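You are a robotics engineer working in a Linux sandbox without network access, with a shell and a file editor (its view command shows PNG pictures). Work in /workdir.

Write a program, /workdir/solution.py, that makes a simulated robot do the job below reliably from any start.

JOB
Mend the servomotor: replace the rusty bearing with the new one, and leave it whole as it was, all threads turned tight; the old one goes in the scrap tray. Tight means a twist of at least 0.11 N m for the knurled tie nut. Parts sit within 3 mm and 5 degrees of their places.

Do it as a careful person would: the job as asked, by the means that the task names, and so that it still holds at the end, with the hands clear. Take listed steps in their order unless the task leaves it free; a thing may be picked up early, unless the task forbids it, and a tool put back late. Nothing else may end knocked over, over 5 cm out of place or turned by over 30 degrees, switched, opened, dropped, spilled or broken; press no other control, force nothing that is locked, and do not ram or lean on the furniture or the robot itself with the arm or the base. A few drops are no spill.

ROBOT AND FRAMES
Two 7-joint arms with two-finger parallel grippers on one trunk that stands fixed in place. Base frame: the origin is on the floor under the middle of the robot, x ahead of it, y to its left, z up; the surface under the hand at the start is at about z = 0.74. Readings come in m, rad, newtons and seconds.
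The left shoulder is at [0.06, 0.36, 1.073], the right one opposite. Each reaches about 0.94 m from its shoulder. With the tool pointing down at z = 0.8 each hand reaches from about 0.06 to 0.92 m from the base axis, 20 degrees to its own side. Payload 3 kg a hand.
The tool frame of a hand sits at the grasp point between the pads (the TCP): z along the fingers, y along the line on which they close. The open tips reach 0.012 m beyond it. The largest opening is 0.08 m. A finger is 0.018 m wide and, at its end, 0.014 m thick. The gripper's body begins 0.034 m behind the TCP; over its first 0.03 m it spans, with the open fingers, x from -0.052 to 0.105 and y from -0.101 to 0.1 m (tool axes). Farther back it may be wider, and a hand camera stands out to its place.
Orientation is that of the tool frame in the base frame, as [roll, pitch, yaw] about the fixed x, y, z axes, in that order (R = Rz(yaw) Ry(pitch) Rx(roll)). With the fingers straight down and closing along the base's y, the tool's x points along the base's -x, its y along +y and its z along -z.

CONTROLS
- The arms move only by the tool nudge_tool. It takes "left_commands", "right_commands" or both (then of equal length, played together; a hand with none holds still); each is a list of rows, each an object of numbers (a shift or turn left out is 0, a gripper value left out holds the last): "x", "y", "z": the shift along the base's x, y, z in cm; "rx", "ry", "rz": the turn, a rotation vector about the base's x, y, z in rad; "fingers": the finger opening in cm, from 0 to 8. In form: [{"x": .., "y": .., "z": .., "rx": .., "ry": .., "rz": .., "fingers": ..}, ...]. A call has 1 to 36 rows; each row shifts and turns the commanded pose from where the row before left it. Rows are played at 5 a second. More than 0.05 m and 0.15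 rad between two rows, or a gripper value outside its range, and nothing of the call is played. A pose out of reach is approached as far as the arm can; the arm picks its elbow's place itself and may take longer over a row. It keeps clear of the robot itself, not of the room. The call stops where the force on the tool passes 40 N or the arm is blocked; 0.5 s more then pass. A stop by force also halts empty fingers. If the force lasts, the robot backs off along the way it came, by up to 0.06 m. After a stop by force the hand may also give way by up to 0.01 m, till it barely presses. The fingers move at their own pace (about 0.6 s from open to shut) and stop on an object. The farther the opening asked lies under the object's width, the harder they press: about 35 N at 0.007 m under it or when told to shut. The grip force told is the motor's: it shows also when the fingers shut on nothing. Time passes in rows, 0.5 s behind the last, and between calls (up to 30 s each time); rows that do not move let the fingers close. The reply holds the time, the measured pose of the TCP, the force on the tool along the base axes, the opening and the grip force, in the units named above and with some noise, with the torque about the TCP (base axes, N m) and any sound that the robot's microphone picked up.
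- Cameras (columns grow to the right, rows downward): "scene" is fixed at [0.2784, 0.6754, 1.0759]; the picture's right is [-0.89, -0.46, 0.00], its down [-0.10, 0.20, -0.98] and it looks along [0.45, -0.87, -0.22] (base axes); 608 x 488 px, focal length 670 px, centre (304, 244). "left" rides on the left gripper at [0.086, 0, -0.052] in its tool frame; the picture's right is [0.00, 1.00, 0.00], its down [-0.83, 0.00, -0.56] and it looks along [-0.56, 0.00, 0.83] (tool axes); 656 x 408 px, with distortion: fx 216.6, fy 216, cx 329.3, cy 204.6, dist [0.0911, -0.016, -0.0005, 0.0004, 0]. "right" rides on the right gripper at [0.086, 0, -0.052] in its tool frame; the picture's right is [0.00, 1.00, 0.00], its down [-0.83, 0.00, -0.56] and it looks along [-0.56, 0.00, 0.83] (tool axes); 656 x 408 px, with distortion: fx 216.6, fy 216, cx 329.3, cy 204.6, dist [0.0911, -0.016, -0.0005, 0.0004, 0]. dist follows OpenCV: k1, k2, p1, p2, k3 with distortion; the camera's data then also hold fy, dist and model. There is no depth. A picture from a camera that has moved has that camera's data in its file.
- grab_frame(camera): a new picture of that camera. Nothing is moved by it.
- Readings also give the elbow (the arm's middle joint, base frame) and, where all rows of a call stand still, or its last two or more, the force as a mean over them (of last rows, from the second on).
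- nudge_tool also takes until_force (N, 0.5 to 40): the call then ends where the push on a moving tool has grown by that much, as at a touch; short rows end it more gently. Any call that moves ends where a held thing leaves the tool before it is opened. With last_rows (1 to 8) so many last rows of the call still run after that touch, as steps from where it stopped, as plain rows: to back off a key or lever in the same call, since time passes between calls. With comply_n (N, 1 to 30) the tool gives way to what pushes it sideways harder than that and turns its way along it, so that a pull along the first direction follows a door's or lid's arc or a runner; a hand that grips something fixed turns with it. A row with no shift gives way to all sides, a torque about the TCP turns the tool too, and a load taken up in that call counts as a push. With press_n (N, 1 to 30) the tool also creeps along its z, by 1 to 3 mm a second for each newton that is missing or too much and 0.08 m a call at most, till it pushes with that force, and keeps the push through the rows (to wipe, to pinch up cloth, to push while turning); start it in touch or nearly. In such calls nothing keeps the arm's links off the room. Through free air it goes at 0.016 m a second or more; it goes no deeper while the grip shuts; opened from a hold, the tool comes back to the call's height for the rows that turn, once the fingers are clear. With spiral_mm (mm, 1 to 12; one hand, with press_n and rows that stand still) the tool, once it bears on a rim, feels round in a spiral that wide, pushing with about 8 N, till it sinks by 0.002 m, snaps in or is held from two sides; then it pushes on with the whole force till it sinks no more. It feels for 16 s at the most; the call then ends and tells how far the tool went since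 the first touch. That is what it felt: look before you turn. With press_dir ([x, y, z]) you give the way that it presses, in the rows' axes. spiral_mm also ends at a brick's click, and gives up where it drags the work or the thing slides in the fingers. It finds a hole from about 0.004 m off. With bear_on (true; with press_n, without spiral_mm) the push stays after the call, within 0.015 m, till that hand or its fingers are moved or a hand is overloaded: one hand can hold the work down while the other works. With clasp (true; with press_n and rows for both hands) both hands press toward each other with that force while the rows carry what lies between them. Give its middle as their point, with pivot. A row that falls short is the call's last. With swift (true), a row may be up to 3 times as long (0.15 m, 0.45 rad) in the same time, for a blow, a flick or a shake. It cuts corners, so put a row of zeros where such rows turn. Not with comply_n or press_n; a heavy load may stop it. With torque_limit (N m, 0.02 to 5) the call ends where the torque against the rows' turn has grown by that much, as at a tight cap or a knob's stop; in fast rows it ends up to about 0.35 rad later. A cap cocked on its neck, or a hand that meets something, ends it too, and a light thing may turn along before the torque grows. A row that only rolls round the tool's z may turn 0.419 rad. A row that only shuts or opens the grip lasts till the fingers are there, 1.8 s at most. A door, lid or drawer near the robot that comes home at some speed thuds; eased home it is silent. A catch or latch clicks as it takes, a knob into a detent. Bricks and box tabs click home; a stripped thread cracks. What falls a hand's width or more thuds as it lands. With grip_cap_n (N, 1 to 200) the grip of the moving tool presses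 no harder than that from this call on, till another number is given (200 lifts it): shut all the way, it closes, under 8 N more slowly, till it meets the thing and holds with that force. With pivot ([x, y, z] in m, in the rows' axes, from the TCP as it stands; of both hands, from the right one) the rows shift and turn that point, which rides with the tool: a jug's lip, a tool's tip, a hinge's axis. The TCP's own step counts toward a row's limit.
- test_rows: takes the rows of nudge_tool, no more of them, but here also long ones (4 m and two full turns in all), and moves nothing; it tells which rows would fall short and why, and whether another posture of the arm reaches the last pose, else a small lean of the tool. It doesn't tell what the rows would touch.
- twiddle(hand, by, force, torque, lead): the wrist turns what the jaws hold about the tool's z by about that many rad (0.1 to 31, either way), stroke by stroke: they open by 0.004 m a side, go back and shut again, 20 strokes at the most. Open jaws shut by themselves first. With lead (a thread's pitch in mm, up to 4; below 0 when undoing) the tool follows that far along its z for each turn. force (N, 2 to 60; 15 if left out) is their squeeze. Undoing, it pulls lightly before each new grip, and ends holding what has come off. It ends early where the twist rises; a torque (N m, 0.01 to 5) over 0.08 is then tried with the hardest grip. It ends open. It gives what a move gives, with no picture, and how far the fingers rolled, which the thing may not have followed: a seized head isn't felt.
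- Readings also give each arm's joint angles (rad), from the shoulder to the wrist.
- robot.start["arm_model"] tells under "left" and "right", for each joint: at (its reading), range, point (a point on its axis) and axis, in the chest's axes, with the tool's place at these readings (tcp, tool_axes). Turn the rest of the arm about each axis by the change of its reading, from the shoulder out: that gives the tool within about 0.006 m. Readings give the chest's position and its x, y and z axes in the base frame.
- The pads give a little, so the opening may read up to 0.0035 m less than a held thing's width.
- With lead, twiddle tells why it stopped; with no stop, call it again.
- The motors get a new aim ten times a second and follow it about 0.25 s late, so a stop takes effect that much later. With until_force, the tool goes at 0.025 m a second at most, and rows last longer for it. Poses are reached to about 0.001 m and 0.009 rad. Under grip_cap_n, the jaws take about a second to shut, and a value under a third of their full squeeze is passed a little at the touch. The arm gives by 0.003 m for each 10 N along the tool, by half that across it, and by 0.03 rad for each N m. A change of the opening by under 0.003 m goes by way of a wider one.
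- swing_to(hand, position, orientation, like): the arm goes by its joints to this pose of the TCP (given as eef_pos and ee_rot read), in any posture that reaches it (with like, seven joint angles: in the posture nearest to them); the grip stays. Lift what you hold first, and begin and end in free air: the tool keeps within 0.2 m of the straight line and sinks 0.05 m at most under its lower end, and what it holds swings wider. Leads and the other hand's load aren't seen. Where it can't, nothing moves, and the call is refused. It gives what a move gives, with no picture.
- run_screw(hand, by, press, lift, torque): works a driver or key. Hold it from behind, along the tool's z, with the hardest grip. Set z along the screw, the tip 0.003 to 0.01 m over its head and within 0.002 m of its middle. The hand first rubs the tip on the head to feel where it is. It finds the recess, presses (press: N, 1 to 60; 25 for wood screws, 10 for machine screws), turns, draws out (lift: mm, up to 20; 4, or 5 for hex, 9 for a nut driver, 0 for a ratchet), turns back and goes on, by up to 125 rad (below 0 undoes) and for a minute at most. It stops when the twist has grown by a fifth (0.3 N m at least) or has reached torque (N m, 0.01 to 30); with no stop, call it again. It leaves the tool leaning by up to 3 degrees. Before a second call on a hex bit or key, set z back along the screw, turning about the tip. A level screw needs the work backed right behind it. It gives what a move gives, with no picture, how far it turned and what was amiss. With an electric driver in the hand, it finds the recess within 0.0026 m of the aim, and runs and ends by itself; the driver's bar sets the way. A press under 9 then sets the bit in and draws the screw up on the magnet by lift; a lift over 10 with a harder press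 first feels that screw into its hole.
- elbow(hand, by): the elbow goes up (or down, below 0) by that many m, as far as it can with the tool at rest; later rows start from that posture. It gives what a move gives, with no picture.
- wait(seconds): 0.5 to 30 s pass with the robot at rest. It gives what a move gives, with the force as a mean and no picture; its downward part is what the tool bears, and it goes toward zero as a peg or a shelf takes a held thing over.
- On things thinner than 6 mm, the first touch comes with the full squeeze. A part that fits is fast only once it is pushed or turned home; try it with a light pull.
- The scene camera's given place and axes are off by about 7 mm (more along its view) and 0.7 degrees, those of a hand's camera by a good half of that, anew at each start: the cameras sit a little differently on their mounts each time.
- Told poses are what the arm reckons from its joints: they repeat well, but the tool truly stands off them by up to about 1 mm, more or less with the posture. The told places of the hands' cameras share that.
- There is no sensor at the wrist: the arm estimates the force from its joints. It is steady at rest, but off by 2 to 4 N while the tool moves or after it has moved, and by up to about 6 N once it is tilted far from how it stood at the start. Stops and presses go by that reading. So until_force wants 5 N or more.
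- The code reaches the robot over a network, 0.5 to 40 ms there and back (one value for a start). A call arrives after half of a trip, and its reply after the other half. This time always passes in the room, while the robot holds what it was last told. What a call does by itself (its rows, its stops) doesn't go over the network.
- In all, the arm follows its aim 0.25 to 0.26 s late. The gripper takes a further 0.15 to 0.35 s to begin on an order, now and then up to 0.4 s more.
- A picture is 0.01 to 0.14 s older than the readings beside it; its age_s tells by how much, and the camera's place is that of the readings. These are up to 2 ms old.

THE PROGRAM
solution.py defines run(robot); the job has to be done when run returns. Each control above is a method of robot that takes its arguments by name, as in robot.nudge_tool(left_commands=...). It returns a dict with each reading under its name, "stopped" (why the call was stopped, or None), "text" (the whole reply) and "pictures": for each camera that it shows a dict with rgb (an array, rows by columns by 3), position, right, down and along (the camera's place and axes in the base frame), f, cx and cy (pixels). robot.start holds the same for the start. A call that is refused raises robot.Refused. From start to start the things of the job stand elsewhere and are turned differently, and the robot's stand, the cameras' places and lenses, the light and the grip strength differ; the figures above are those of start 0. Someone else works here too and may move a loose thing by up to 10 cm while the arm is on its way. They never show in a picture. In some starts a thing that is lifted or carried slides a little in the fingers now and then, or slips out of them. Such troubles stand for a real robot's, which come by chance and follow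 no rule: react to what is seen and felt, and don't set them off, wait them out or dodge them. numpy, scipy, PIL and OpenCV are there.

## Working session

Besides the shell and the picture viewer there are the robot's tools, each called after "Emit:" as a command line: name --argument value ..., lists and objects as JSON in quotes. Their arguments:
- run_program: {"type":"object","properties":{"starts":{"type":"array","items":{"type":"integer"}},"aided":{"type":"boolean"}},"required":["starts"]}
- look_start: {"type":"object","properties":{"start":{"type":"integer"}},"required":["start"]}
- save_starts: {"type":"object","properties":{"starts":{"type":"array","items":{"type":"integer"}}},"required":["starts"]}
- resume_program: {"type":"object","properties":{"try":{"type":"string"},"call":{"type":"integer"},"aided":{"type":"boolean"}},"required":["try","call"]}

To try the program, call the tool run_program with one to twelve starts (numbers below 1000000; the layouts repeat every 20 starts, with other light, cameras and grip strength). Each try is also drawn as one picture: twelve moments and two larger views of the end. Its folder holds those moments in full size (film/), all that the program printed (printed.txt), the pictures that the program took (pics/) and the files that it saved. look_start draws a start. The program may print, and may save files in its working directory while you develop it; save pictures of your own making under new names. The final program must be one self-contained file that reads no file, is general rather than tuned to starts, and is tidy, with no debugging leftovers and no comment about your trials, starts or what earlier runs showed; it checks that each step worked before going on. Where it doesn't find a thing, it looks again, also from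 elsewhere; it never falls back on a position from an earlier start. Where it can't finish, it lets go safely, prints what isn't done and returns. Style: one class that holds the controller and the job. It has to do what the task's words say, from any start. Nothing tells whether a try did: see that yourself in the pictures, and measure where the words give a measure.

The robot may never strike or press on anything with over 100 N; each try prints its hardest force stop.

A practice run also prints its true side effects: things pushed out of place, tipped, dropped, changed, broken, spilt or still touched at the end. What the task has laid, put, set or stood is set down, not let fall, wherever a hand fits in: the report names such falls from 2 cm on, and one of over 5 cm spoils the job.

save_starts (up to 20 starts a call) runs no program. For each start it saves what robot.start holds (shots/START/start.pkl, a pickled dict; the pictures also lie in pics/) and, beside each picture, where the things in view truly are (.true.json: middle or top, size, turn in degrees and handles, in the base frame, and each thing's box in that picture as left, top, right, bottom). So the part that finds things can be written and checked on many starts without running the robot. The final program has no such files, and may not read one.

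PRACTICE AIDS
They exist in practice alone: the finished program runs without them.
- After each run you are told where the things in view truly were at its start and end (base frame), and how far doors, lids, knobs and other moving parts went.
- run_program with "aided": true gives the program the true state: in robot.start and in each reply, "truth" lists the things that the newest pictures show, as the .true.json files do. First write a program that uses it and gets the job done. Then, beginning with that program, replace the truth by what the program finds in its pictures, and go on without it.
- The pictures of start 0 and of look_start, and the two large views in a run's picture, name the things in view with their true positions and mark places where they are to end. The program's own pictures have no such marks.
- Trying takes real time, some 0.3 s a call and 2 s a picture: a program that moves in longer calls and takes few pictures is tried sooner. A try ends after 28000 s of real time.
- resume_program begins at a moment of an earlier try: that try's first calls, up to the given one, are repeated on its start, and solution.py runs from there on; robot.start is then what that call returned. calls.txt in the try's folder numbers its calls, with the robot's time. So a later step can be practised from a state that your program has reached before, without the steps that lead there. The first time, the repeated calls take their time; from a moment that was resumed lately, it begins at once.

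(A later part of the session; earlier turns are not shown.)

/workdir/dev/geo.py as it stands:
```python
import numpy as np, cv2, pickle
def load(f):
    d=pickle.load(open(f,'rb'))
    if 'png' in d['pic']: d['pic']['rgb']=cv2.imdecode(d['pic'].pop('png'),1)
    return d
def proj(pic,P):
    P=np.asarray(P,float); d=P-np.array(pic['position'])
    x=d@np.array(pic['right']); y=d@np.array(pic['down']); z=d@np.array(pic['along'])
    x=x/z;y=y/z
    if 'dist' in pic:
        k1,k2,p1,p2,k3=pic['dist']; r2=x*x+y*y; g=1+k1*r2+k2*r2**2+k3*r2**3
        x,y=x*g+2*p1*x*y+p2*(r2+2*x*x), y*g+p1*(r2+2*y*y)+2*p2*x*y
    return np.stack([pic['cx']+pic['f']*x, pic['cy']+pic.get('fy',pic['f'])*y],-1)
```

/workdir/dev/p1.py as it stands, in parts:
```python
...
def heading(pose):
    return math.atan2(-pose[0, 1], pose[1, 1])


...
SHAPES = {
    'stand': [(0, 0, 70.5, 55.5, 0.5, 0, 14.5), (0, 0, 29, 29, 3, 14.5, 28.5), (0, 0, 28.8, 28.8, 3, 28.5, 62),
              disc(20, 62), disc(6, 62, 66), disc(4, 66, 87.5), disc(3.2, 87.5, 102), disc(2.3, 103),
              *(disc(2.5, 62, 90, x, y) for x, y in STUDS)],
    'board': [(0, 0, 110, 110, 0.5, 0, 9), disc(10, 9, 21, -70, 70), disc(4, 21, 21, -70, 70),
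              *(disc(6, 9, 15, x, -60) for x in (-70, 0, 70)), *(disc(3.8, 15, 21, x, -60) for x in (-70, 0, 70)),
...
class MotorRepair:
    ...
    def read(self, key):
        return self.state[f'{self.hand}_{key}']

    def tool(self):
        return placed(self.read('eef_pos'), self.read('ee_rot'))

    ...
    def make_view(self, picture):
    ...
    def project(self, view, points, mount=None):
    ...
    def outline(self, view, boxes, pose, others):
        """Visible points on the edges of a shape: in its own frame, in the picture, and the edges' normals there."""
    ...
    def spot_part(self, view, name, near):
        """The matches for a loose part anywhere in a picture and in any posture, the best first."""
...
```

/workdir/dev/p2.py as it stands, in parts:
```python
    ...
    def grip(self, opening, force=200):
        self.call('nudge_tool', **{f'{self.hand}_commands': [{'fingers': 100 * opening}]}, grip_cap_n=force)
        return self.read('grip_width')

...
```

View /workdir/runs/019_start2/film.png

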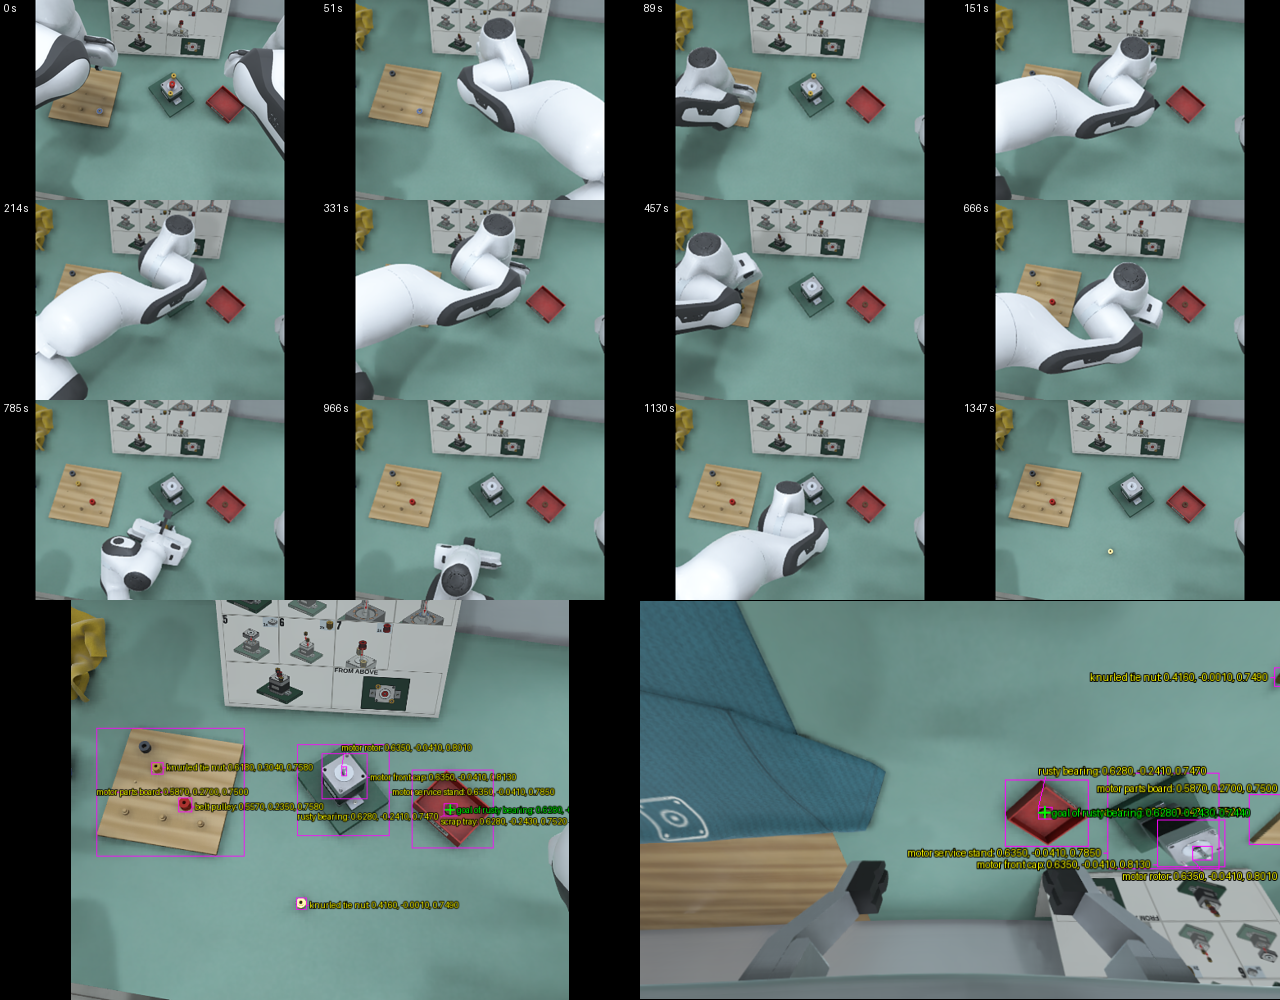

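```bash
cd /workdir && sed -n '116,147p;375,548p' runs/019_start2/log.txt | grep -v "SPOT\|MATCH spot_on" | cut -c1-230 | sed 's/grip_cap_n/cap/; s/ q7=[-0-9.]*//' | head -150
```

```text
regrip_nut  t=163.2 p=[602.5 -39.7 843.2] e=[-0.3  0.   0.4] yaw=133 pitch=0 F=[-0.8, 2.1, -1.3] w=0.0238 g=0.0  ['nut 26.0 0.836 0']
regrip_nut  t=163.9 p=[602.6 -39.6 842.1] e=[-0.  0.  0.] yaw=134 pitch=-0 F=[1.0, 2.9, -0.2] w=0.0238 g=0.0  ['nut 26.0 0.836 0']
regrip_nut {'cap': 200} t=165.0 p=[602.6 -39.6 842.1] e=[-0.  0.  0.] yaw=134 pitch=-0 F=[0.3, 2.6, -0.1] w=0.0159 g=44.0  ['nut 26.0 0.836 0']
unscrew  t=167.9 p=[602.6 -39.  843.9] e=[-0.   0.6  1.2] yaw=54 pitch=-0 F=[1.4, 2.0, -0.3] w=0.0159 g=44.0  ['nut -54.0 0.837 0']
regrip_nut {'cap': 200} t=169.3 p=[602.6 -39.  843.7] e=[-0.   0.6  1. ] yaw=54 pitch=-0 F=[1.3, 2.4, -1.5] w=0.0239 g=0.0  ['nut -54.0 0.836 0']
regrip_nut  t=172.3 p=[602.8 -39.5 843.7] e=[ 0.2 -0.2  0.5] yaw=133 pitch=-0 F=[0.2, 2.3, -1.3] w=0.0239 g=0.0  ['nut -54.0 0.836 0']
regrip_nut  t=173.0 p=[603.3 -40.4 842.2] e=[ 0.7 -0.8  0.1] yaw=134 pitch=-0 F=[1.3, 2.4, 0.1] w=0.0239 g=0.1  ['nut -54.0 0.836 0']
regrip_nut {'cap': 200} t=173.9 p=[603.3 -40.3 842.2] e=[ 0.7 -0.7  0.1] yaw=134 pitch=-0 F=[1.0, 3.0, 0.5] w=0.0159 g=44.2  ['nut -54.0 0.836 0']
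unscrew  t=176.8 p=[602.4 -39.9 843.7] e=[-0.2 -0.3  1. ] yaw=54 pitch=0 F=[-1.2, 1.2, 0.4] w=0.0159 g=43.9  ['nut -134.0 0.837 0']
unscrew {'until_force': 7} t=178.3 p=[602.6 -40.  851.6] e=[-0.  -0.4  0.9] yaw=54 pitch=0 F=[1.2, 2.1, -2.9] w=0.0159 g=43.2  ['nut -134.0 0.845 0']
unscrew  t=179.2 p=[602.8 -40.1 884.5] e=[ 0.2 -0.5 -0.1] yaw=54 pitch=0 F=[1.3, 1.9, -0.9] w=0.0159 g=43.4  ['nut -134.0 0.878 0']
bring  t=182.1 p=[562.1 307.2 884.7] e=[0. 0. 0.] yaw=-11 pitch=0 F=[2.7, 1.4, -1.6] w=0.0 g=33.4 stopped in row 9 (left hand): the held thing left the tool; the commanded pose is now the measured one ['heard: thud']
## TROUBLE the first nut slipped out of the fingers
make_safe {'cap': 200} t=183.2 p=[562.2 307.1 884.6] e=[ 0.1 -0.1 -0.1] yaw=-11 pitch=0 F=[3.6, 1.9, 0.3] w=0.0081 g=0.0  
## search first nut
search  t=184.5 p=[562.7 307.1 909.2] e=[ 0.3 -0.  -0.4] yaw=-0 pitch=0 F=[0.1, 1.7, 0.0] w=0.0081 g=0.0  
search {'cap': 200} t=185.8 p=[562.7 307.1 909.2] e=[ 0.3 -0.  -0.4] yaw=-0 pitch=0 F=[0.9, 1.2, 0.2] w=0.08 g=0.2  
LOOK v017_search
   MATCH <genexpr> first nut q=0.00 [602.6 -39.6 831.1] h=44 t=0 err=[-66.4   1.4   0.1] true yaw=-136.0 tilt=0
   MATCH <genexpr> first nut q=0.00 [602.6 -39.6 834.1] h=44 t=0 err=[-66.4   1.4   3.1] true yaw=-136.0 tilt=0
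   PLAN first nut [546.6 197.2 765.6] [-180.   50.] 0.024 crowd 0.28
hover {'cap': 200} t=188.2 p=[562.7 307.1 909.2] e=[ 0.1 -0.  -0.2] yaw=-0 pitch=0 F=[1.7, 2.2, 0.0] w=0.0234 g=0.0  
hover  t=193.3 p=[546.6 196.8 883.8] e=[ 0.  -0.4 -0.8] yaw=180 pitch=-0 F=[0.2, 2.4, -0.3] w=0.0234 g=0.0  
hover  t=194.8 p=[546.4 196.4 800.3] e=[-0.2 -0.8 -0.3] yaw=-180 pitch=-0 F=[1.8, 2.4, 0.3] w=0.0234 g=0.1  
LOOK v018_hover
   MATCH <genexpr> first nut q=0.00 [602.6 -39.6 831.1] h=44 t=0 err=[-66.4   1.4   0.1] true yaw=-136.0 tilt=0
   MATCH <genexpr> first nut q=0.00 [602.6 -39.6 834.1] h=44 t=0 err=[-66.4   1.4   3.1] true yaw=-136.0 tilt=0
## STEP screw_on first nut
   PLAN first nut [546.6 197.6 765.6] [-140.   50.] 0.03 crowd 0.08
hover {'cap': 200} t=450.2 p=[635.6 -39.5 852.4] e=[0.1 0.3 0. ] yaw=-46 pitch=-0 F=[2.8, 2.9, -2.6] w=0.0293 g=0.1  
hover  t=451.1 p=[635.7 -39.8 885.4] e=[0.2 0.  0.8] yaw=-46 pitch=-0 F=[0.2, 3.4, -0.5] w=0.0293 g=0.0  
hover  t=454.1 p=[545.9 197.5 884.2] e=[-0.7 -0.1 -0.4] yaw=-140 pitch=-0 F=[0.7, 1.6, -0.3] w=0.0293 g=0.1  
hover  t=455.6 p=[546.5 197.2 800.3] e=[-0.1 -0.4 -0.3] yaw=-140 pitch=-0 F=[3.1, 2.5, 2.1] w=0.0293 g=0.1  
LOOK v040_hover
   MATCH find first nut q=0.64 [546.7 196.8 758.1] h=180 t=180 err=[-0.3 -0.2  0.1] true yaw=5.0 tilt=180
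   PLAN first nut [546.7 196.8 765.6] [-140.   50.] 0.03 crowd 0.11
pick  t=456.8 p=[546.3 197.3 885. ] e=[-0.2 -0.1  0.4] yaw=-140 pitch=-0 F=[1.4, 2.8, -1.2] w=0.0293 g=0.1  
pick  t=458.8 p=[547.  196.  885.4] e=[ 0.3 -0.8  0.8] yaw=-140 pitch=50 F=[0.9, 2.2, 1.4] w=0.0293 g=0.0  
pick  t=460.3 p=[546.6 196.5 800.7] e=[-0.1 -0.3  0.3] yaw=-140 pitch=50 F=[-0.2, 3.3, 3.9] w=0.0293 g=0.2  
pick {'until_force': 10} t=462.2 p=[546.9 196.7 765.7] e=[ 0.2 -0.1  0.1] yaw=-140 pitch=50 F=[0.0, 3.2, 3.0] w=0.0293 g=0.1  ['nut 5.0 0.758 180']
pick {'cap': 200} t=463.3 p=[546.9 196.7 765.7] e=[ 0.2 -0.1  0.1] yaw=-140 pitch=50 F=[-0.2, 3.2, 1.6] w=0.0156 g=43.9  ['nut 5.0 0.759 180']
pick {'until_force': 15} t=464.6 p=[546.6 196.9 777.2] e=[-0.1  0.1 -0.4] yaw=-140 pitch=50 F=[0.5, 4.7, 1.2] w=0.0156 g=43.7  ['nut 5.0 0.771 180']
pick  t=465.9 p=[547.4 196.9 884.1] e=[ 0.7  0.1 -0.5] yaw=-140 pitch=50 F=[0.3, 4.2, 1.4] w=0.0156 g=44.1  ['nut 5.0 0.878 180']
lay_on_mat  t=466.8 p=[547.  196.8 927.6] e=[0.3 0.  1. ] yaw=-140 pitch=50 F=[-0.9, 5.3, -1.3] w=0.0156 g=44.1  ['nut 5.0 0.921 180']
lay_on_mat  t=469.3 p=[453.5  42.8 926.1] e=[0. 0. 0.] yaw=-165 pitch=-8 F=[1.2, 2.1, -2.1] w=0.0 g=31.6 stopped in row 10 (left hand): the held thing left the tool; the commanded pose is now the measured one ['heard: th
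## TROUBLE the first nut slipped out of the fingers
make_safe {'cap': 200} t=470.4 p=[453.1  44.2 926.6] e=[-0.4  1.4  0.5] yaw=-165 pitch=-8 F=[-0.8, 3.1, -0.5] w=0.0081 g=0.0  
## search first nut
search  t=475.5 p=[447.2  42.6 909.5] e=[-0.1  1.4 -0.1] yaw=0 pitch=1 F=[2.6, 1.0, -0.2] w=0.0081 g=0.0  
search {'cap': 200} t=476.9 p=[447.1  42.6 909.6] e=[-0.2  1.4  0. ] yaw=0 pitch=1 F=[2.3, 1.6, 1.1] w=0.0798 g=0.1  
LOOK v041_search
   MATCH <genexpr> first nut q=0.12 [602.6 -39.9 831. ] h=44 t=0 err=[ 199.6 -125.9   82. ] true yaw=-138.0 tilt=180
   MATCH <genexpr> first nut q=0.16 [602.6 -39.9 842. ] h=44 t=0 err=[ 199.6 -125.9   93. ] true yaw=-138.0 tilt=180
   PLAN first nut [403.3  87.  756.6] [-130.   50.] 0.03 crowd 0.0
hover {'cap': 200} t=479.5 p=[447.1  42.6 909.6] e=[-0.1  0.7  0. ] yaw=0 pitch=1 F=[1.7, 2.5, -0.8] w=0.0296 g=0.1  
hover  t=483.4 p=[402.8  87.6 884.5] e=[-0.5  0.6 -0.1] yaw=-130 pitch=0 F=[0.8, 3.3, 0.3] w=0.0296 g=0.0  
hover  t=484.9 p=[402.2  87.7 791.3] e=[-1.1  0.7 -0.3] yaw=-130 pitch=0 F=[-0.5, 3.5, 0.3] w=0.0296 g=0.0  
LOOK v042_hover
   MATCH <genexpr> first nut q=0.00 [602.6 -39.9 831.1] h=44 t=0 err=[ 199.6 -125.9   82.1] true yaw=-138.0 tilt=180
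   MATCH <genexpr> first nut q=0.00 [602.6 -39.9 834.1] h=44 t=0 err=[ 199.6 -125.9   85.1] true yaw=-138.0 tilt=180
   PLAN first nut [403.1  86.3 756.6] [-120.   50.] 0.03 crowd 0.0
hover  t=487.0 p=[402.4  88.2 883.8] e=[-0.3  0.8 -0.8] yaw=-130 pitch=0 F=[0.7, 1.8, 0.3] w=0.0296 g=0.1  
hover  t=487.9 p=[403.   86.9 884.4] e=[-0.1  0.6 -0.2] yaw=-120 pitch=0 F=[0.4, 2.9, -1.7] w=0.0296 g=0.0  
hover  t=489.5 p=[402.8  86.9 791.1] e=[-0.3  0.6 -0.5] yaw=-120 pitch=0 F=[2.5, 3.9, -0.2] w=0.0296 g=0.0  
LOOK v043_hover
   MATCH find first nut q=0.68 [403.2  86.  749.1] h=180 t=180 err=[0.2 0.  0.1] true yaw=-138.0 tilt=180
   PLAN first nut [403.2  86.  756.6] [-120.   50.] 0.03 crowd 0.0
pick  t=490.7 p=[402.4  87.4 884.5] e=[-0.5  0.8 -0.1] yaw=-120 pitch=0 F=[0.7, 0.5, -1.1] w=0.0296 g=0.0  
pick  t=492.6 p=[403.6  86.6 884.7] e=[0.4 0.6 0.1] yaw=-120 pitch=50 F=[1.6, 5.3, 2.5] w=0.0296 g=0.1  
pick  t=494.1 p=[402.6  86.6 791.5] e=[-0.6  0.6  0.1] yaw=-120 pitch=50 F=[1.8, 4.1, 2.4] w=0.0296 g=0.0  
pick {'until_force': 10} t=496.0 p=[403.3  86.2 756.9] e=[0.1 0.2 0.3] yaw=-120 pitch=50 F=[-2.0, 1.5, 2.2] w=0.0296 g=0.0  ['nut -138.0 0.749 180']
pick {'cap': 200} t=497.1 p=[403.5  86.3 756.7] e=[0.3 0.3 0.1] yaw=-120 pitch=50 F=[-1.0, 3.2, 0.5] w=0.0156 g=43.9  ['nut -138.0 0.75 180']
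pick {'until_force': 15} t=498.4 p=[403.1  86.6 768.3] e=[-0.1  0.6 -0.3] yaw=-120 pitch=50 F=[1.4, 3.7, -0.8] w=0.0156 g=43.0  ['nut -138.0 0.761 180']
pick  t=499.8 p=[403.   86.9 884.3] e=[-0.2  0.9 -0.3] yaw=-120 pitch=50 F=[0.1, 2.6, 1.9] w=0.0156 g=43.9  ['nut -138.0 0.877 180']
lay_on_mat  t=500.7 p=[402.8  86.8 926.4] e=[-0.4  0.8 -0.2] yaw=-120 pitch=50 F=[0.2, 4.3, 1.7] w=0.0156 g=44.1  ['nut -138.0 0.92 180']
lay_on_mat  t=503.6 p=[426.6   1.5 927.1] e=[-0.7  0.5  0.5] yaw=-172 pitch=-24 F=[0.3, 2.6, -0.5] w=0.0156 g=44.1  ['nut 140.0 0.925 106']
lay_on_mat  t=505.3 p=[426.8   1.2 794.4] e=[-0.5  0.2 -0.3] yaw=-172 pitch=-23 F=[1.7, 2.0, -0.8] w=0.0156 g=44.2  ['nut 140.0 0.792 106']
LOOK v044_lay_on_mat
   GRASP first nut [-6.1 -0.   5. ] slid=0.4 lean=-130 err=[-0.7  0.1  0.2] true yaw=140.0 tilt=106
lower {'until_force': 7} t=507.6 p=[426.8   1.1 756.5] e=[-0.3 -0.   0.4] yaw=-172 pitch=-23 F=[0.7, 1.6, -0.2] w=0.0156 g=44.0  ['nut 140.0 0.754 106']
lower {'until_force': 6} t=508.8 p=[427.2   1.3 754.7] e=[ 0.1  0.2 10.6] yaw=-172 pitch=-23 F=[2.1, 2.4, -0.7] w=0.0156 g=43.6 stopped in row 4 (left hand): the force on the tool changed by as much as was asked; the com
let_go {'cap': 200} t=509.7 p=[427.1   1.3 754.7] e=[0.  0.2 0. ] yaw=-172 pitch=-24 F=[0.6, 2.1, -0.1] w=0.0296 g=0.1  ['nut 99.0 0.748 90']
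let_go  t=511.0 p=[426.6   1.5 790. ] e=[-0.5  0.4  0.3] yaw=-172 pitch=-23 F=[0.9, 2.4, -2.1] w=0.0296 g=0.1  
## search first nut
search  t=512.3 p=[427.4   1.6 926.7] e=[0.3 0.5 0.1] yaw=-172 pitch=-23 F=[1.6, 2.5, -2.4] w=0.0296 g=0.1  
search  t=517.2 p=[4.206e+02 5.000e-01 9.265e+02] e=[ 0.9  0.3 -0.1] yaw=-0 pitch=0 F=[2.9, 2.0, 0.5] w=0.0296 g=0.0  
search  t=518.3 p=[420.2   1.2 909.7] e=[0.5 1.  0.1] yaw=-0 pitch=0 F=[1.0, 3.2, -0.2] w=0.0296 g=0.0  
search {'cap': 200} t=519.6 p=[420.1   1.2 909.7] e=[0.4 1.  0.1] yaw=-0 pitch=0 F=[1.3, 3.9, 0.3] w=0.08 g=0.0  
LOOK v045_search
   MATCH <genexpr> first nut q=0.15 [602.6 -39.9 831. ] h=44 t=0 err=[180.6 -39.9  83. ] true yaw=99.0 tilt=90
   MATCH <genexpr> first nut q=0.18 [602.6 -40.  843.1] h=44 t=0 err=[180.6 -40.   95.1] true yaw=99.0 tilt=90
   PLAN first nut [4.214e+02 3.000e-01 7.552e+02] [-173.   50.] 0.03 crowd 0.0
hover {'cap': 200} t=522.3 p=[420.1   1.2 909.7] e=[0.2 0.5 0. ] yaw=-0 pitch=0 F=[0.8, 1.8, 0.4] w=0.0296 g=0.1  
hover  t=527.2 p=[422.3   0.9 885.5] e=[0.9 0.6 0.9] yaw=-173 pitch=1 F=[1.3, 3.2, -0.8] w=0.0296 g=0.1  
hover  t=528.7 p=[422.4   0.9 790.6] e=[1.  0.6 0.4] yaw=-173 pitch=1 F=[-0.4, 1.9, -0.9] w=0.0296 g=0.0  
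LOOK v046_hover
   MATCH <genexpr> first nut q=0.00 [602.6 -39.9 831.1] h=44 t=0 err=[180.6 -39.9  83.1] true yaw=99.0 tilt=90
   MATCH <genexpr> first nut q=0.00 [602.6 -39.9 834.1] h=44 t=0 err=[180.6 -39.9  86.1] true yaw=99.0 tilt=90
   PLAN first nut [ 4.153e+02 -6.000e-01  7.526e+02] [13.  0.] 0.03 crowd 0.0
pick  t=531.2 p=[422.2   1.9 884.6] e=[0.3 1.3 0. ] yaw=-173 pitch=1 F=[1.0, 2.0, -0.3] w=0.0296 g=0.0  
pick  t=536.5 p=[4.153e+02 8.000e-01 8.848e+02] e=[-0.   1.4  0.2] yaw=13 pitch=0 F=[2.3, 2.6, 0.5] w=0.0296 g=0.1  
pick  t=538.0 p=[415.1   0.9 790.8] e=[-0.2  1.5  0.4] yaw=13 pitch=0 F=[1.6, 2.0, -0.5] w=0.0296 g=0.0  
pick {'until_force': 10} t=540.1 p=[415.5   0.9 753.5] e=[0.2 1.5 0.9] yaw=13 pitch=0 F=[0.5, 1.2, 2.1] w=0.0296 g=0.1  ['nut 99.0 0.748 90']
pick {'cap': 200} t=541.4 p=[415.6   0.9 753.5] e=[0.3 1.5 0.9] yaw=13 pitch=0 F=[0.9, 0.7, 1.5] w=0.0155 g=44.0  ['nut 100.0 0.748 90']
pick {'until_force': 15} t=542.7 p=[415.2   1.  765.1] e=[-0.1  1.6  0.5] yaw=13 pitch=0 F=[0.4, 0.6, -0.7] w=0.0155 g=43.8  ['nut 100.0 0.76 90']
pick  t=544.0 p=[414.9   1.9 885.3] e=[-0.4  2.5  0.7] yaw=13 pitch=0 F=[1.5, 1.4, -0.1] w=0.0155 g=44.0  ['nut 100.0 0.88 89']
lay_on_mat  t=549.4 p=[420.2  -1.4 884.7] e=[ 0.8 -1.3  0.1] yaw=-172 pitch=0 F=[-2.6, 2.8, 0.4] w=0.0155 g=43.5  ['nut -85.0 0.88 89']
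lay_on_mat  t=550.9 p=[419.9  -1.3 798.9] e=[ 0.5 -1.2  0.4] yaw=-172 pitch=0 F=[0.1, 0.2, 2.3] w=0.0155 g=44.8  ['nut -85.0 0.794 90']
LOOK v047_lay_on_mat
   GRASP first nut [0.6 0.  4.4] slid=-1.1 lean=-90 err=[6.5 0.8 0.5] true yaw=-85.0 tilt=90
lower {'until_force': 7} t=553.3 p=[420.2  -1.2 758.6] e=[ 0.5 -0.5  0.2] yaw=-172 pitch=0 F=[0.6, 0.5, 0.1] w=0.0155 g=43.9  ['nut -85.0 0.754 90']
lower {'until_force': 6} t=554.9 p=[420.2  -1.9 753.3] e=[ 0.5 -1.2  6.9] yaw=-172 pitch=0 F=[1.3, 1.4, 1.5] w=0.0155 g=44.3 stopped in row 5 (left hand): the force on the tool changed by as much as was asked; the comman
let_go {'cap': 200} t=556.0 p=[420.1  -1.  753.5] e=[ 0.4 -0.3  0.2] yaw=-172 pitch=0 F=[0.6, 2.6, 0.9] w=0.0295 g=0.1  ['nut -83.0 0.748 90']
let_go  t=557.3 p=[420.1  -1.3 788.4] e=[ 0.4 -0.6  0.1] yaw=-172 pitch=0 F=[2.0, 2.4, -0.1] w=0.0295 g=0.1  
## search first nut
search  t=558.4 p=[ 4.200e+02 -8.000e-01  8.845e+02] e=[ 0.3 -0.1 -0.1] yaw=-172 pitch=0 F=[-0.1, 1.7, -0.5] w=0.0295 g=0.0  
search  t=563.7 p=[422.3  -3.6 909.5] e=[ 1.5 -1.8 -0.1] yaw=-0 pitch=0 F=[1.8, 0.9, 1.2] w=0.0295 g=0.0  
search {'cap': 200} t=565.2 p=[422.3  -3.6 909.4] e=[ 1.5 -1.8 -0.2] yaw=-0 pitch=0 F=[1.3, 1.6, 0.8] w=0.08 g=0.0  
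LOOK v048_search
   MATCH <genexpr> first nut q=0.16 [602.6 -39.9 831. ] h=44 t=0 err=[188.6 -35.9  83. ] true yaw=-83.0 tilt=90
   MATCH <genexpr> first nut q=0.16 [602.7 -39.9 859.1] h=44 t=0 err=[188.7 -35.9 111.1] true yaw=-83.0 tilt=90
   PLAN first nut [414.1  -3.3 752.6] [-0.  0.] 0.03 crowd 0.0
hover {'cap': 200} t=567.9 p=[422.3  -3.6 909.4] e=[0. 0. 0.] yaw=-0 pitch=0 F=[0.1, 1.7, 1.5] w=0.0298 g=0.1  
hover  t=568.6 p=[414.3  -3.2 884. ] e=[ 0.2  0.1 -0.6] yaw=-0 pitch=0 F=[2.6, 1.9, -2.5] w=0.0298 g=0.0  
hover  t=570.1 p=[414.7  -3.3 787. ] e=[ 0.6 -0.  -0.6] yaw=-0 pitch=0 F=[3.1, 1.6, -1.9] w=0.0298 g=0.2  
LOOK v049_hover
   MATCH <genexpr> first nut q=0.00 [602.6 -39.9 831.1] h=44 t=0 err=[188.6 -35.9  83.1] true yaw=-83.0 tilt=90
   MATCH <genexpr> first nut q=0.00 [602.6 -39.9 834.1] h=44 t=0 err=[188.6 -35.9  86.1] true yaw=-83.0 tilt=90
   PLAN first nut [420.4  -2.4 755.2] [-169.   50.] 0.03 crowd 0.0
pick  t=572.6 p=[414.1  -2.7 884.3] e=[-0.3  0.6 -0.3] yaw=-0 pitch=0 F=[0.7, 2.2, -1.9] w=0.0298 g=0.0  
pick  t=577.5 p=[420.1  -2.9 884.5] e=[-0.3 -0.5 -0.1] yaw=-169 pitch=50 F=[-0.8, 4.0, 1.3] w=0.0298 g=0.0  
pick  t=579.0 p=[420.8  -3.2 787.1] e=[ 0.4 -0.8 -0.2] yaw=-169 pitch=50 F=[-1.2, 4.1, 1.7] w=0.0298 g=0.0  
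pick {'until_force': 10} t=581.0 p=[420.9  -3.4 755.4] e=[ 0.5 -1.   0.2] yaw=-169 pitch=50 F=[1.2, 4.2, 1.6] w=0.0298 g=0.1  ['nut -83.0 0.748 90']
pick {'cap': 200} t=582.1 p=[420.9  -3.4 755.3] e=[ 0.5 -1.   0.1] yaw=-169 pitch=50 F=[1.9, 4.8, 1.5] w=0.0157 g=44.0  ['nut -78.0 0.748 90']
pick {'until_force': 15} t=583.4 p=[421.   -3.3 767. ] e=[ 0.6 -0.9 -0.2] yaw=-169 pitch=50 F=[1.1, 3.8, 2.0] w=0.0157 g=44.2  ['nut -78.0 0.76 90']
pick  t=584.7 p=[421.3  -2.6 883.8] e=[ 0.9 -0.2 -0.8] yaw=-169 pitch=50 F=[0.9, 3.2, 2.2] w=0.0157 g=43.8  ['nut -78.0 0.877 90']
lay_on_mat  t=585.6 p=[421.1  -3.3 925.9] e=[ 0.7 -0.9 -0.7] yaw=-169 pitch=50 F=[0.7, 4.1, 1.6] w=0.0157 g=44.4  ['nut -78.0 0.919 90']
lay_on_mat  t=590.8 p=[ 4.144e+02 -4.000e-01  9.264e+02] e=[ 1.5 -0.4 -0.2] yaw=-0 pitch=-24 F=[0.8, 3.0, 2.2] w=0.0156 g=44.0  ['nut 160.0 0.931 161']
lay_on_mat  t=592.5 p=[414.2  -0.9 795.3] e=[ 1.3 -0.9 -0.4] yaw=0 pitch=-24 F=[1.1, 2.2, 0.4] w=0.0156 g=44.1  ['nut 160.0 0.8 161']
LOOK v050_lay_on_mat
   GRASP first nut [-5.8  0.   1.2] slid=-3.2 lean=-34 err=[-3.   0.1 -3.4] true yaw=160.0 tilt=161
lower {'until_force': 7} t=594.9 p=[413.9  -1.  754.9] e=[-0.3 -0.1  1.1] yaw=0 pitch=-24 F=[2.2, 4.4, 3.8] w=0.0156 g=43.9  ['nut 160.0 0.76 161']
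lower {'until_force': 6} t=595.9 p=[413.9  -0.8 754.9] e=[-0.3  0.1 13.1] yaw=0 pitch=-24 F=[1.3, 0.3, 3.1] w=0.0156 g=44.0 stopped in row 3 (left hand): the force on the tool changed by as much as was asked; the commande
let_go {'cap': 200} t=597.0 p=[413.7  -1.  754.9] e=[-0.5 -0.1  0. ] yaw=0 pitch=-24 F=[1.3, 2.3, 0.0] w=0.0296 g=0.0  ['nut 153.0 0.749 180']
let_go  t=598.4 p=[413.8  -0.9 789.5] e=[-0.4  0.  -0.4] yaw=0 pitch=-24 F=[-0.5, 1.6, 1.0] w=0.0296 g=0.1  
## search first nut
search  t=599.7 p=[ 4.132e+02 -5.000e-01  9.265e+02] e=[-1.   0.4 -0.1] yaw=0 pitch=-23 F=[1.6, 3.9, -0.4] w=0.0296 g=0.1  
search  t=600.8 p=[418.6  -1.7 926.4] e=[-1.1 -0.9 -0.2] yaw=-0 pitch=1 F=[0.1, 4.1, 0.2] w=0.0296 g=0.0  
search  t=601.9 p=[419.2  -1.1 909.8] e=[-0.5 -0.3  0.2] yaw=0 pitch=0 F=[0.2, 1.6, -0.7] w=0.0296 g=0.0  
search {'cap': 200} t=603.4 p=[419.2  -1.2 909.8] e=[-0.5 -0.4  0.2] yaw=0 pitch=0 F=[1.1, 2.5, 0.6] w=0.08 g=0.2  
```

```bash
cd /workdir && cat dev/g.py && cat > dev/v.py <<'E'
# helpers on saved views of debug runs
import pickle,glob,sys,os
src=''.join(open(f'/workdir/dev/{p}.py').read() for p in ('p1','p2','p3'))
exec(src)
WORD={'stand':'stand','board':'board','tray':'tray','pulley':'pulley','first nut':'nut','second nut':'nut','cap':'cap','spacer':'spacer','rusty bearing':'rusty','new bearing':'new bearing'}
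class R:
    class Refused(Exception): pass
def load(run,k):
    f=glob.glob(f'/workdir/runs/{run}/v{k:03d}_*.pkl')[0]; d=pickle.load(open(f,'rb'))
    r=R(); r.start=d['read']; s=MotorRepair(r); s.__dict__.update(d['model']); s.hand=d['hand']
    pic=dict(d['pic']); pic['rgb']=cv2.imdecode(pic['png'],1)
    v=s.make_view(pic); v['rgb']=pic['rgb']; s.truth=d['truth']; s.tag=os.path.basename(f)[:-4]
    return s,v
def truth(s,name,near):
    c=[t for t in s.truth if WORD[name] in t['name']]
    return min(c,key=lambda t:np.linalg.norm(t['centre']-near)) if c else None
def brief(p): return f'{(p[:3,3]*1000).round(1)} axis={p[:3,2].round(2)}'
def crop(s,v,name,poses,centre,half=40,scale=5):
    c=np.rint(s.project(v,np.array(centre))).astype(int)
    im=cv2.copyMakeBorder(v['rgb'],half,half,half,half,0)[c[1]:c[1]+2*half,c[0]:c[0]+2*half]
    im=cv2.resize(im,None,fx=scale,fy=scale,interpolation=cv2.INTER_CUBIC)
    for p,col in zip(poses,((255,0,0),(0,0,255),(255,255,0))):
        for q in s.outline(v,SHAPES[name],p,[])[1]: cv2.circle(im,tuple(np.rint((q-c+half+.5)*scale-.5).astype(int)),1,col,-1)
    return im
def save(ims,cols,f):
    while len(ims)%cols: ims.append(0*ims[0])
    cv2.imwrite(f,np.vstack([np.hstack(ims[i:i+cols]) for i in range(0,len(ims),cols)])[...,::-1])
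E
cat > dev/t_ly.py <<'E'
exec(open('/workdir/dev/v.py').read())
ims=[]
for f in sorted(glob.glob('runs/019_start2/v*_hover.pkl')):
    k=int(os.path.basename(f)[1:4])
    if k<42: continue
    s,v=load('019_start2',k); t=truth(s,'first nut',s.tool()[:3,3])
    if not t or t['tilt']!=90 or np.linalg.norm(t['centre'][:2]-s.tool()[:2,3])>.03: continue
    r=s.spot_part(v,'first nut',np.array(t['centre']))
    print(k,t['centre'],t['yaw'],[(brief(p),round(q,2)) for p,q in r[:1]], round(math.degrees(heading(s.tool()))))
    ims.append(crop(s,v,'first nut',[p for p,q in r[:1]],t['centre'],32,4))
save(ims,5,'pics/ly.png')
E
python dev/t_ly.py
```

```text
import sys,glob,pickle,time,os,types; sys.path.insert(0,'/workdir/dev')
import numpy as np, cv2, math
from geo import load
from h import sheet, files, STARTS
src=''.join(open(f'/workdir/dev/{p}.py').read() for p in ('p1','p2','p3') if os.path.exists(f'/workdir/dev/{p}.py'))
exec(compile(src,'core','exec'))
np.set_printoptions(precision=2,suppress=True,linewidth=170)
WORD={'stand':'stand','board':'board','tray':'tray','pulley':'pulley','first nut':'nut','second nut':'nut','cap':'cap','spacer':'spacer','rusty bearing':'rusty','new bearing':'new bearing'}
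def job(f):
    d=load(f); return MotorRepair(types.SimpleNamespace(start=d['read']))
def gv(J,f):
    d=load(f); J.state=d['read']; J.hand=d['hand']; v=J.make_view(d['pic']); v['truth']=d['truth']; v['rgb']=d['pic']['rgb']; v['file']=f; return v
def tp(v,name,near=None):
    c=[t for t in v['truth'] if WORD[name] in t['name']]
    if not c: return None
    t=min(c,key=lambda t:0 if near is None else np.linalg.norm(np.array(t['centre'][:2])-near[:2]))
    z=.74 if name in FURNITURE else t['foot_top_z'][0]+MotorRepair.extent(name)[1] if t['tilt']<10 else t['centre'][2]
    return placed([*t['centre'][:2],z],(0,0,math.radians(t['yaw'])))
def err(p,q,per=360): return np.r_[(p-q)[:3,3]*1000, wrap(math.degrees(heading(p)-heading(q)),0,per)]
def draw(J,v,boxes,pose,others=(),size=240,half=None):
    pts,px,n=J.outline(v,boxes,pose,others)
    if not len(px): px=J.project(v,pose[None,:3,3])
    c=(px.min(0)+px.max(0))/2; half=half or (np.ptp(px,axis=0).max()/2+10); k=size/(2*half)
    M=np.array([[k,0,size/2-k*c[0]],[0,k,size/2-k*c[1]]])
    im=cv2.warpAffine(np.ascontiguousarray(v['rgb'][:,:,::-1]),M,(size,size),flags=cv2.INTER_CUBIC)
    for p in px@M[:,:2].T+M[:,2]: cv2.circle(im,tuple(int(x) for x in np.rint(p*16)),16,(0,255,255),-1,cv2.LINE_AA,4)
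    return im
def calibrated(s,run='017'):
    f=f'/tmp/v/cal2_{run}_{s}.pkl'; J=job(files(s,'cal',run)[0])
    if not os.path.exists(f):
        for hand,rng in (('right',range(10,15)),('left',range(3,8))):
            gv(J,files(s,'tray' if hand=='right' else 'survey',run)[-1])
            views=[gv(J,files(s,'cal',run)[i-(5 if hand=='right' else 3)]) for i in rng]
            J.poses['stand'],q=J.calibrate(views,tp(views[0],'stand')); print('cal',s,hand,round(q,2),err(J.poses['stand'],tp(views[0],'stand')))
        v=gv(J,files(s,'board',run)[0]); J.poses['board']=J.fit([v],SHAPES['board'],tp(v,'board'),(.002,.002,0,0,0,.02))[0]
        J.poses['tray']=tp(gv(J,files(s,'tray',run)[0]),'tray')
        pickle.dump((J.mount,J.mat,J.poses),open(f,'wb'))
    J.mount,J.mat,J.poses=pickle.load(open(f,'rb')); return J
PARTS_=('pulley','first nut','second nut','cap','spacer','rusty bearing','new bearing')
def replay(J,s,run='017'):
    """yields views with the world model kept from the truth"""
    last={}
    for f in files(s,'*',run)[15:]:
        d=load(f)
        if d['hand']=='scene': continue
        tag=f.split('/')[-1][4:-4]; J.state=d['read']; J.hand=d['hand']; tv={'truth':d['truth']}
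        name={'pulley':'pulley','nut0':'first nut','nut1':'second nut','cap':'cap','spacer':'spacer','old':'rusty bearing','new':'new bearing'}.get(tag.split('_')[-1].rstrip('b'))
        kind=tag.split('_')[0]; J.held=None
        if name and kind in('held','over','stuck','on','pressed'):
            J.fitted.discard(name); J.poses.pop(name,None); p=tp(tv,name,J.tool()[:3,3])
            if p is not None: J.held=name; J.grasp=np.linalg.inv(J.tool())@p
        if name and kind in('put','turned','tight'):
            p=tp(tv,name,J.tool()[:3,3])
            if p is not None and p[2,3]<.79: J.poses[name]=p
            else: J.fitted.add(name); J.poses.pop(name,None)
        for n in PARTS_:
            p=tp(tv,n,J.poses[n][:3,3] if n in J.poses else None)
            if p is not None and n not in J.fitted and n!=J.held and p[2,3]<.79 and ('nut' not in n or n in J.poses and np.linalg.norm((p-J.poses[n])[:3,3])<.01): J.poses[n]=p
        yield gv(J,f),kind,name
46 [0.422, 0.0, 0.748] 99.0 [('[ 4.153e+02 -6.000e-01  7.480e+02] axis=[0.97 0.22 0.  ]', np.float64(0.69))] -173
49 [0.414, -0.004, 0.748] -83.0 [('[420.4  -2.4 748. ] axis=[-0.98 -0.19  0.  ]', np.float64(0.69))] 0
57 [0.508, -0.041, 0.748] 78.0 [('[503.1 -39.1 748. ] axis=[ 0.96 -0.29  0.  ]', np.float64(0.57))] 168
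75 [0.508, -0.041, 0.748] 78.0 [('[508.6 -40.7 748. ] axis=[-0.97  0.26  0.  ]', np.float64(0.74))] 165
76 [0.508, -0.041, 0.748] 78.0 [('[508.9 -40.6 748. ] axis=[-0.97  0.24  0.  ]', np.float64(0.73))] 165
79 [0.429, 0.005, 0.748] -75.0 [('[435.9   6.9 748. ] axis=[-0.95 -0.31  0.  ]', np.float64(0.69))] 13
81 [0.509, 0.091, 0.748] -52.0 [('[508.6  90.5 748. ] axis=[0.77 0.64 0.  ]', np.float64(0.78))] -139
82 [0.509, 0.091, 0.748] -52.0 [('[514.6  95.1 748. ] axis=[-0.82 -0.57  0.  ]', np.float64(0.69))] 40
85 [0.422, -0.005, 0.748] 99.0 [('[415.6  -5.2 748. ] axis=[0.98 0.19 0.  ]', np.float64(0.68))] -174
88 [0.415, -0.003, 0.748] -82.0 [('[421.5  -1.5 748. ] axis=[-0.98 -0.21  0.  ]', np.float64(0.67))] 2
94 [0.424, 0.0, 0.748] 98.0 [('[417.4  -1.6 748. ] axis=[0.98 0.2  0.  ]', np.float64(0.68))] -168
97 [0.413, -0.001, 0.748] -82.0 [('[4.194e+02 4.000e-01 7.480e+02] axis=[-1.   -0.07  0.  ]', np.float64(0.68))] 1
104 [0.424, -0.004, 0.748] 98.0 [('[417.9  -4.5 748. ] axis=[1.   0.06 0.  ]', np.float64(0.67))] -168
107 [0.412, 0.004, 0.748] -83.0 [('[418.4   5.2 748. ] axis=[-1.   -0.06  0.  ]', np.float64(0.68))] 0
113 [0.424, -0.001, 0.748] 98.0 [('[418.   -1.1 748. ] axis=[1.   0.06 0.  ]', np.float64(0.7))] -168
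116 [0.414, 0.0, 0.748] -82.0 [('[420.7   1.1 748. ] axis=[-0.98 -0.22  0.  ]', np.float64(0.66))] 0
```

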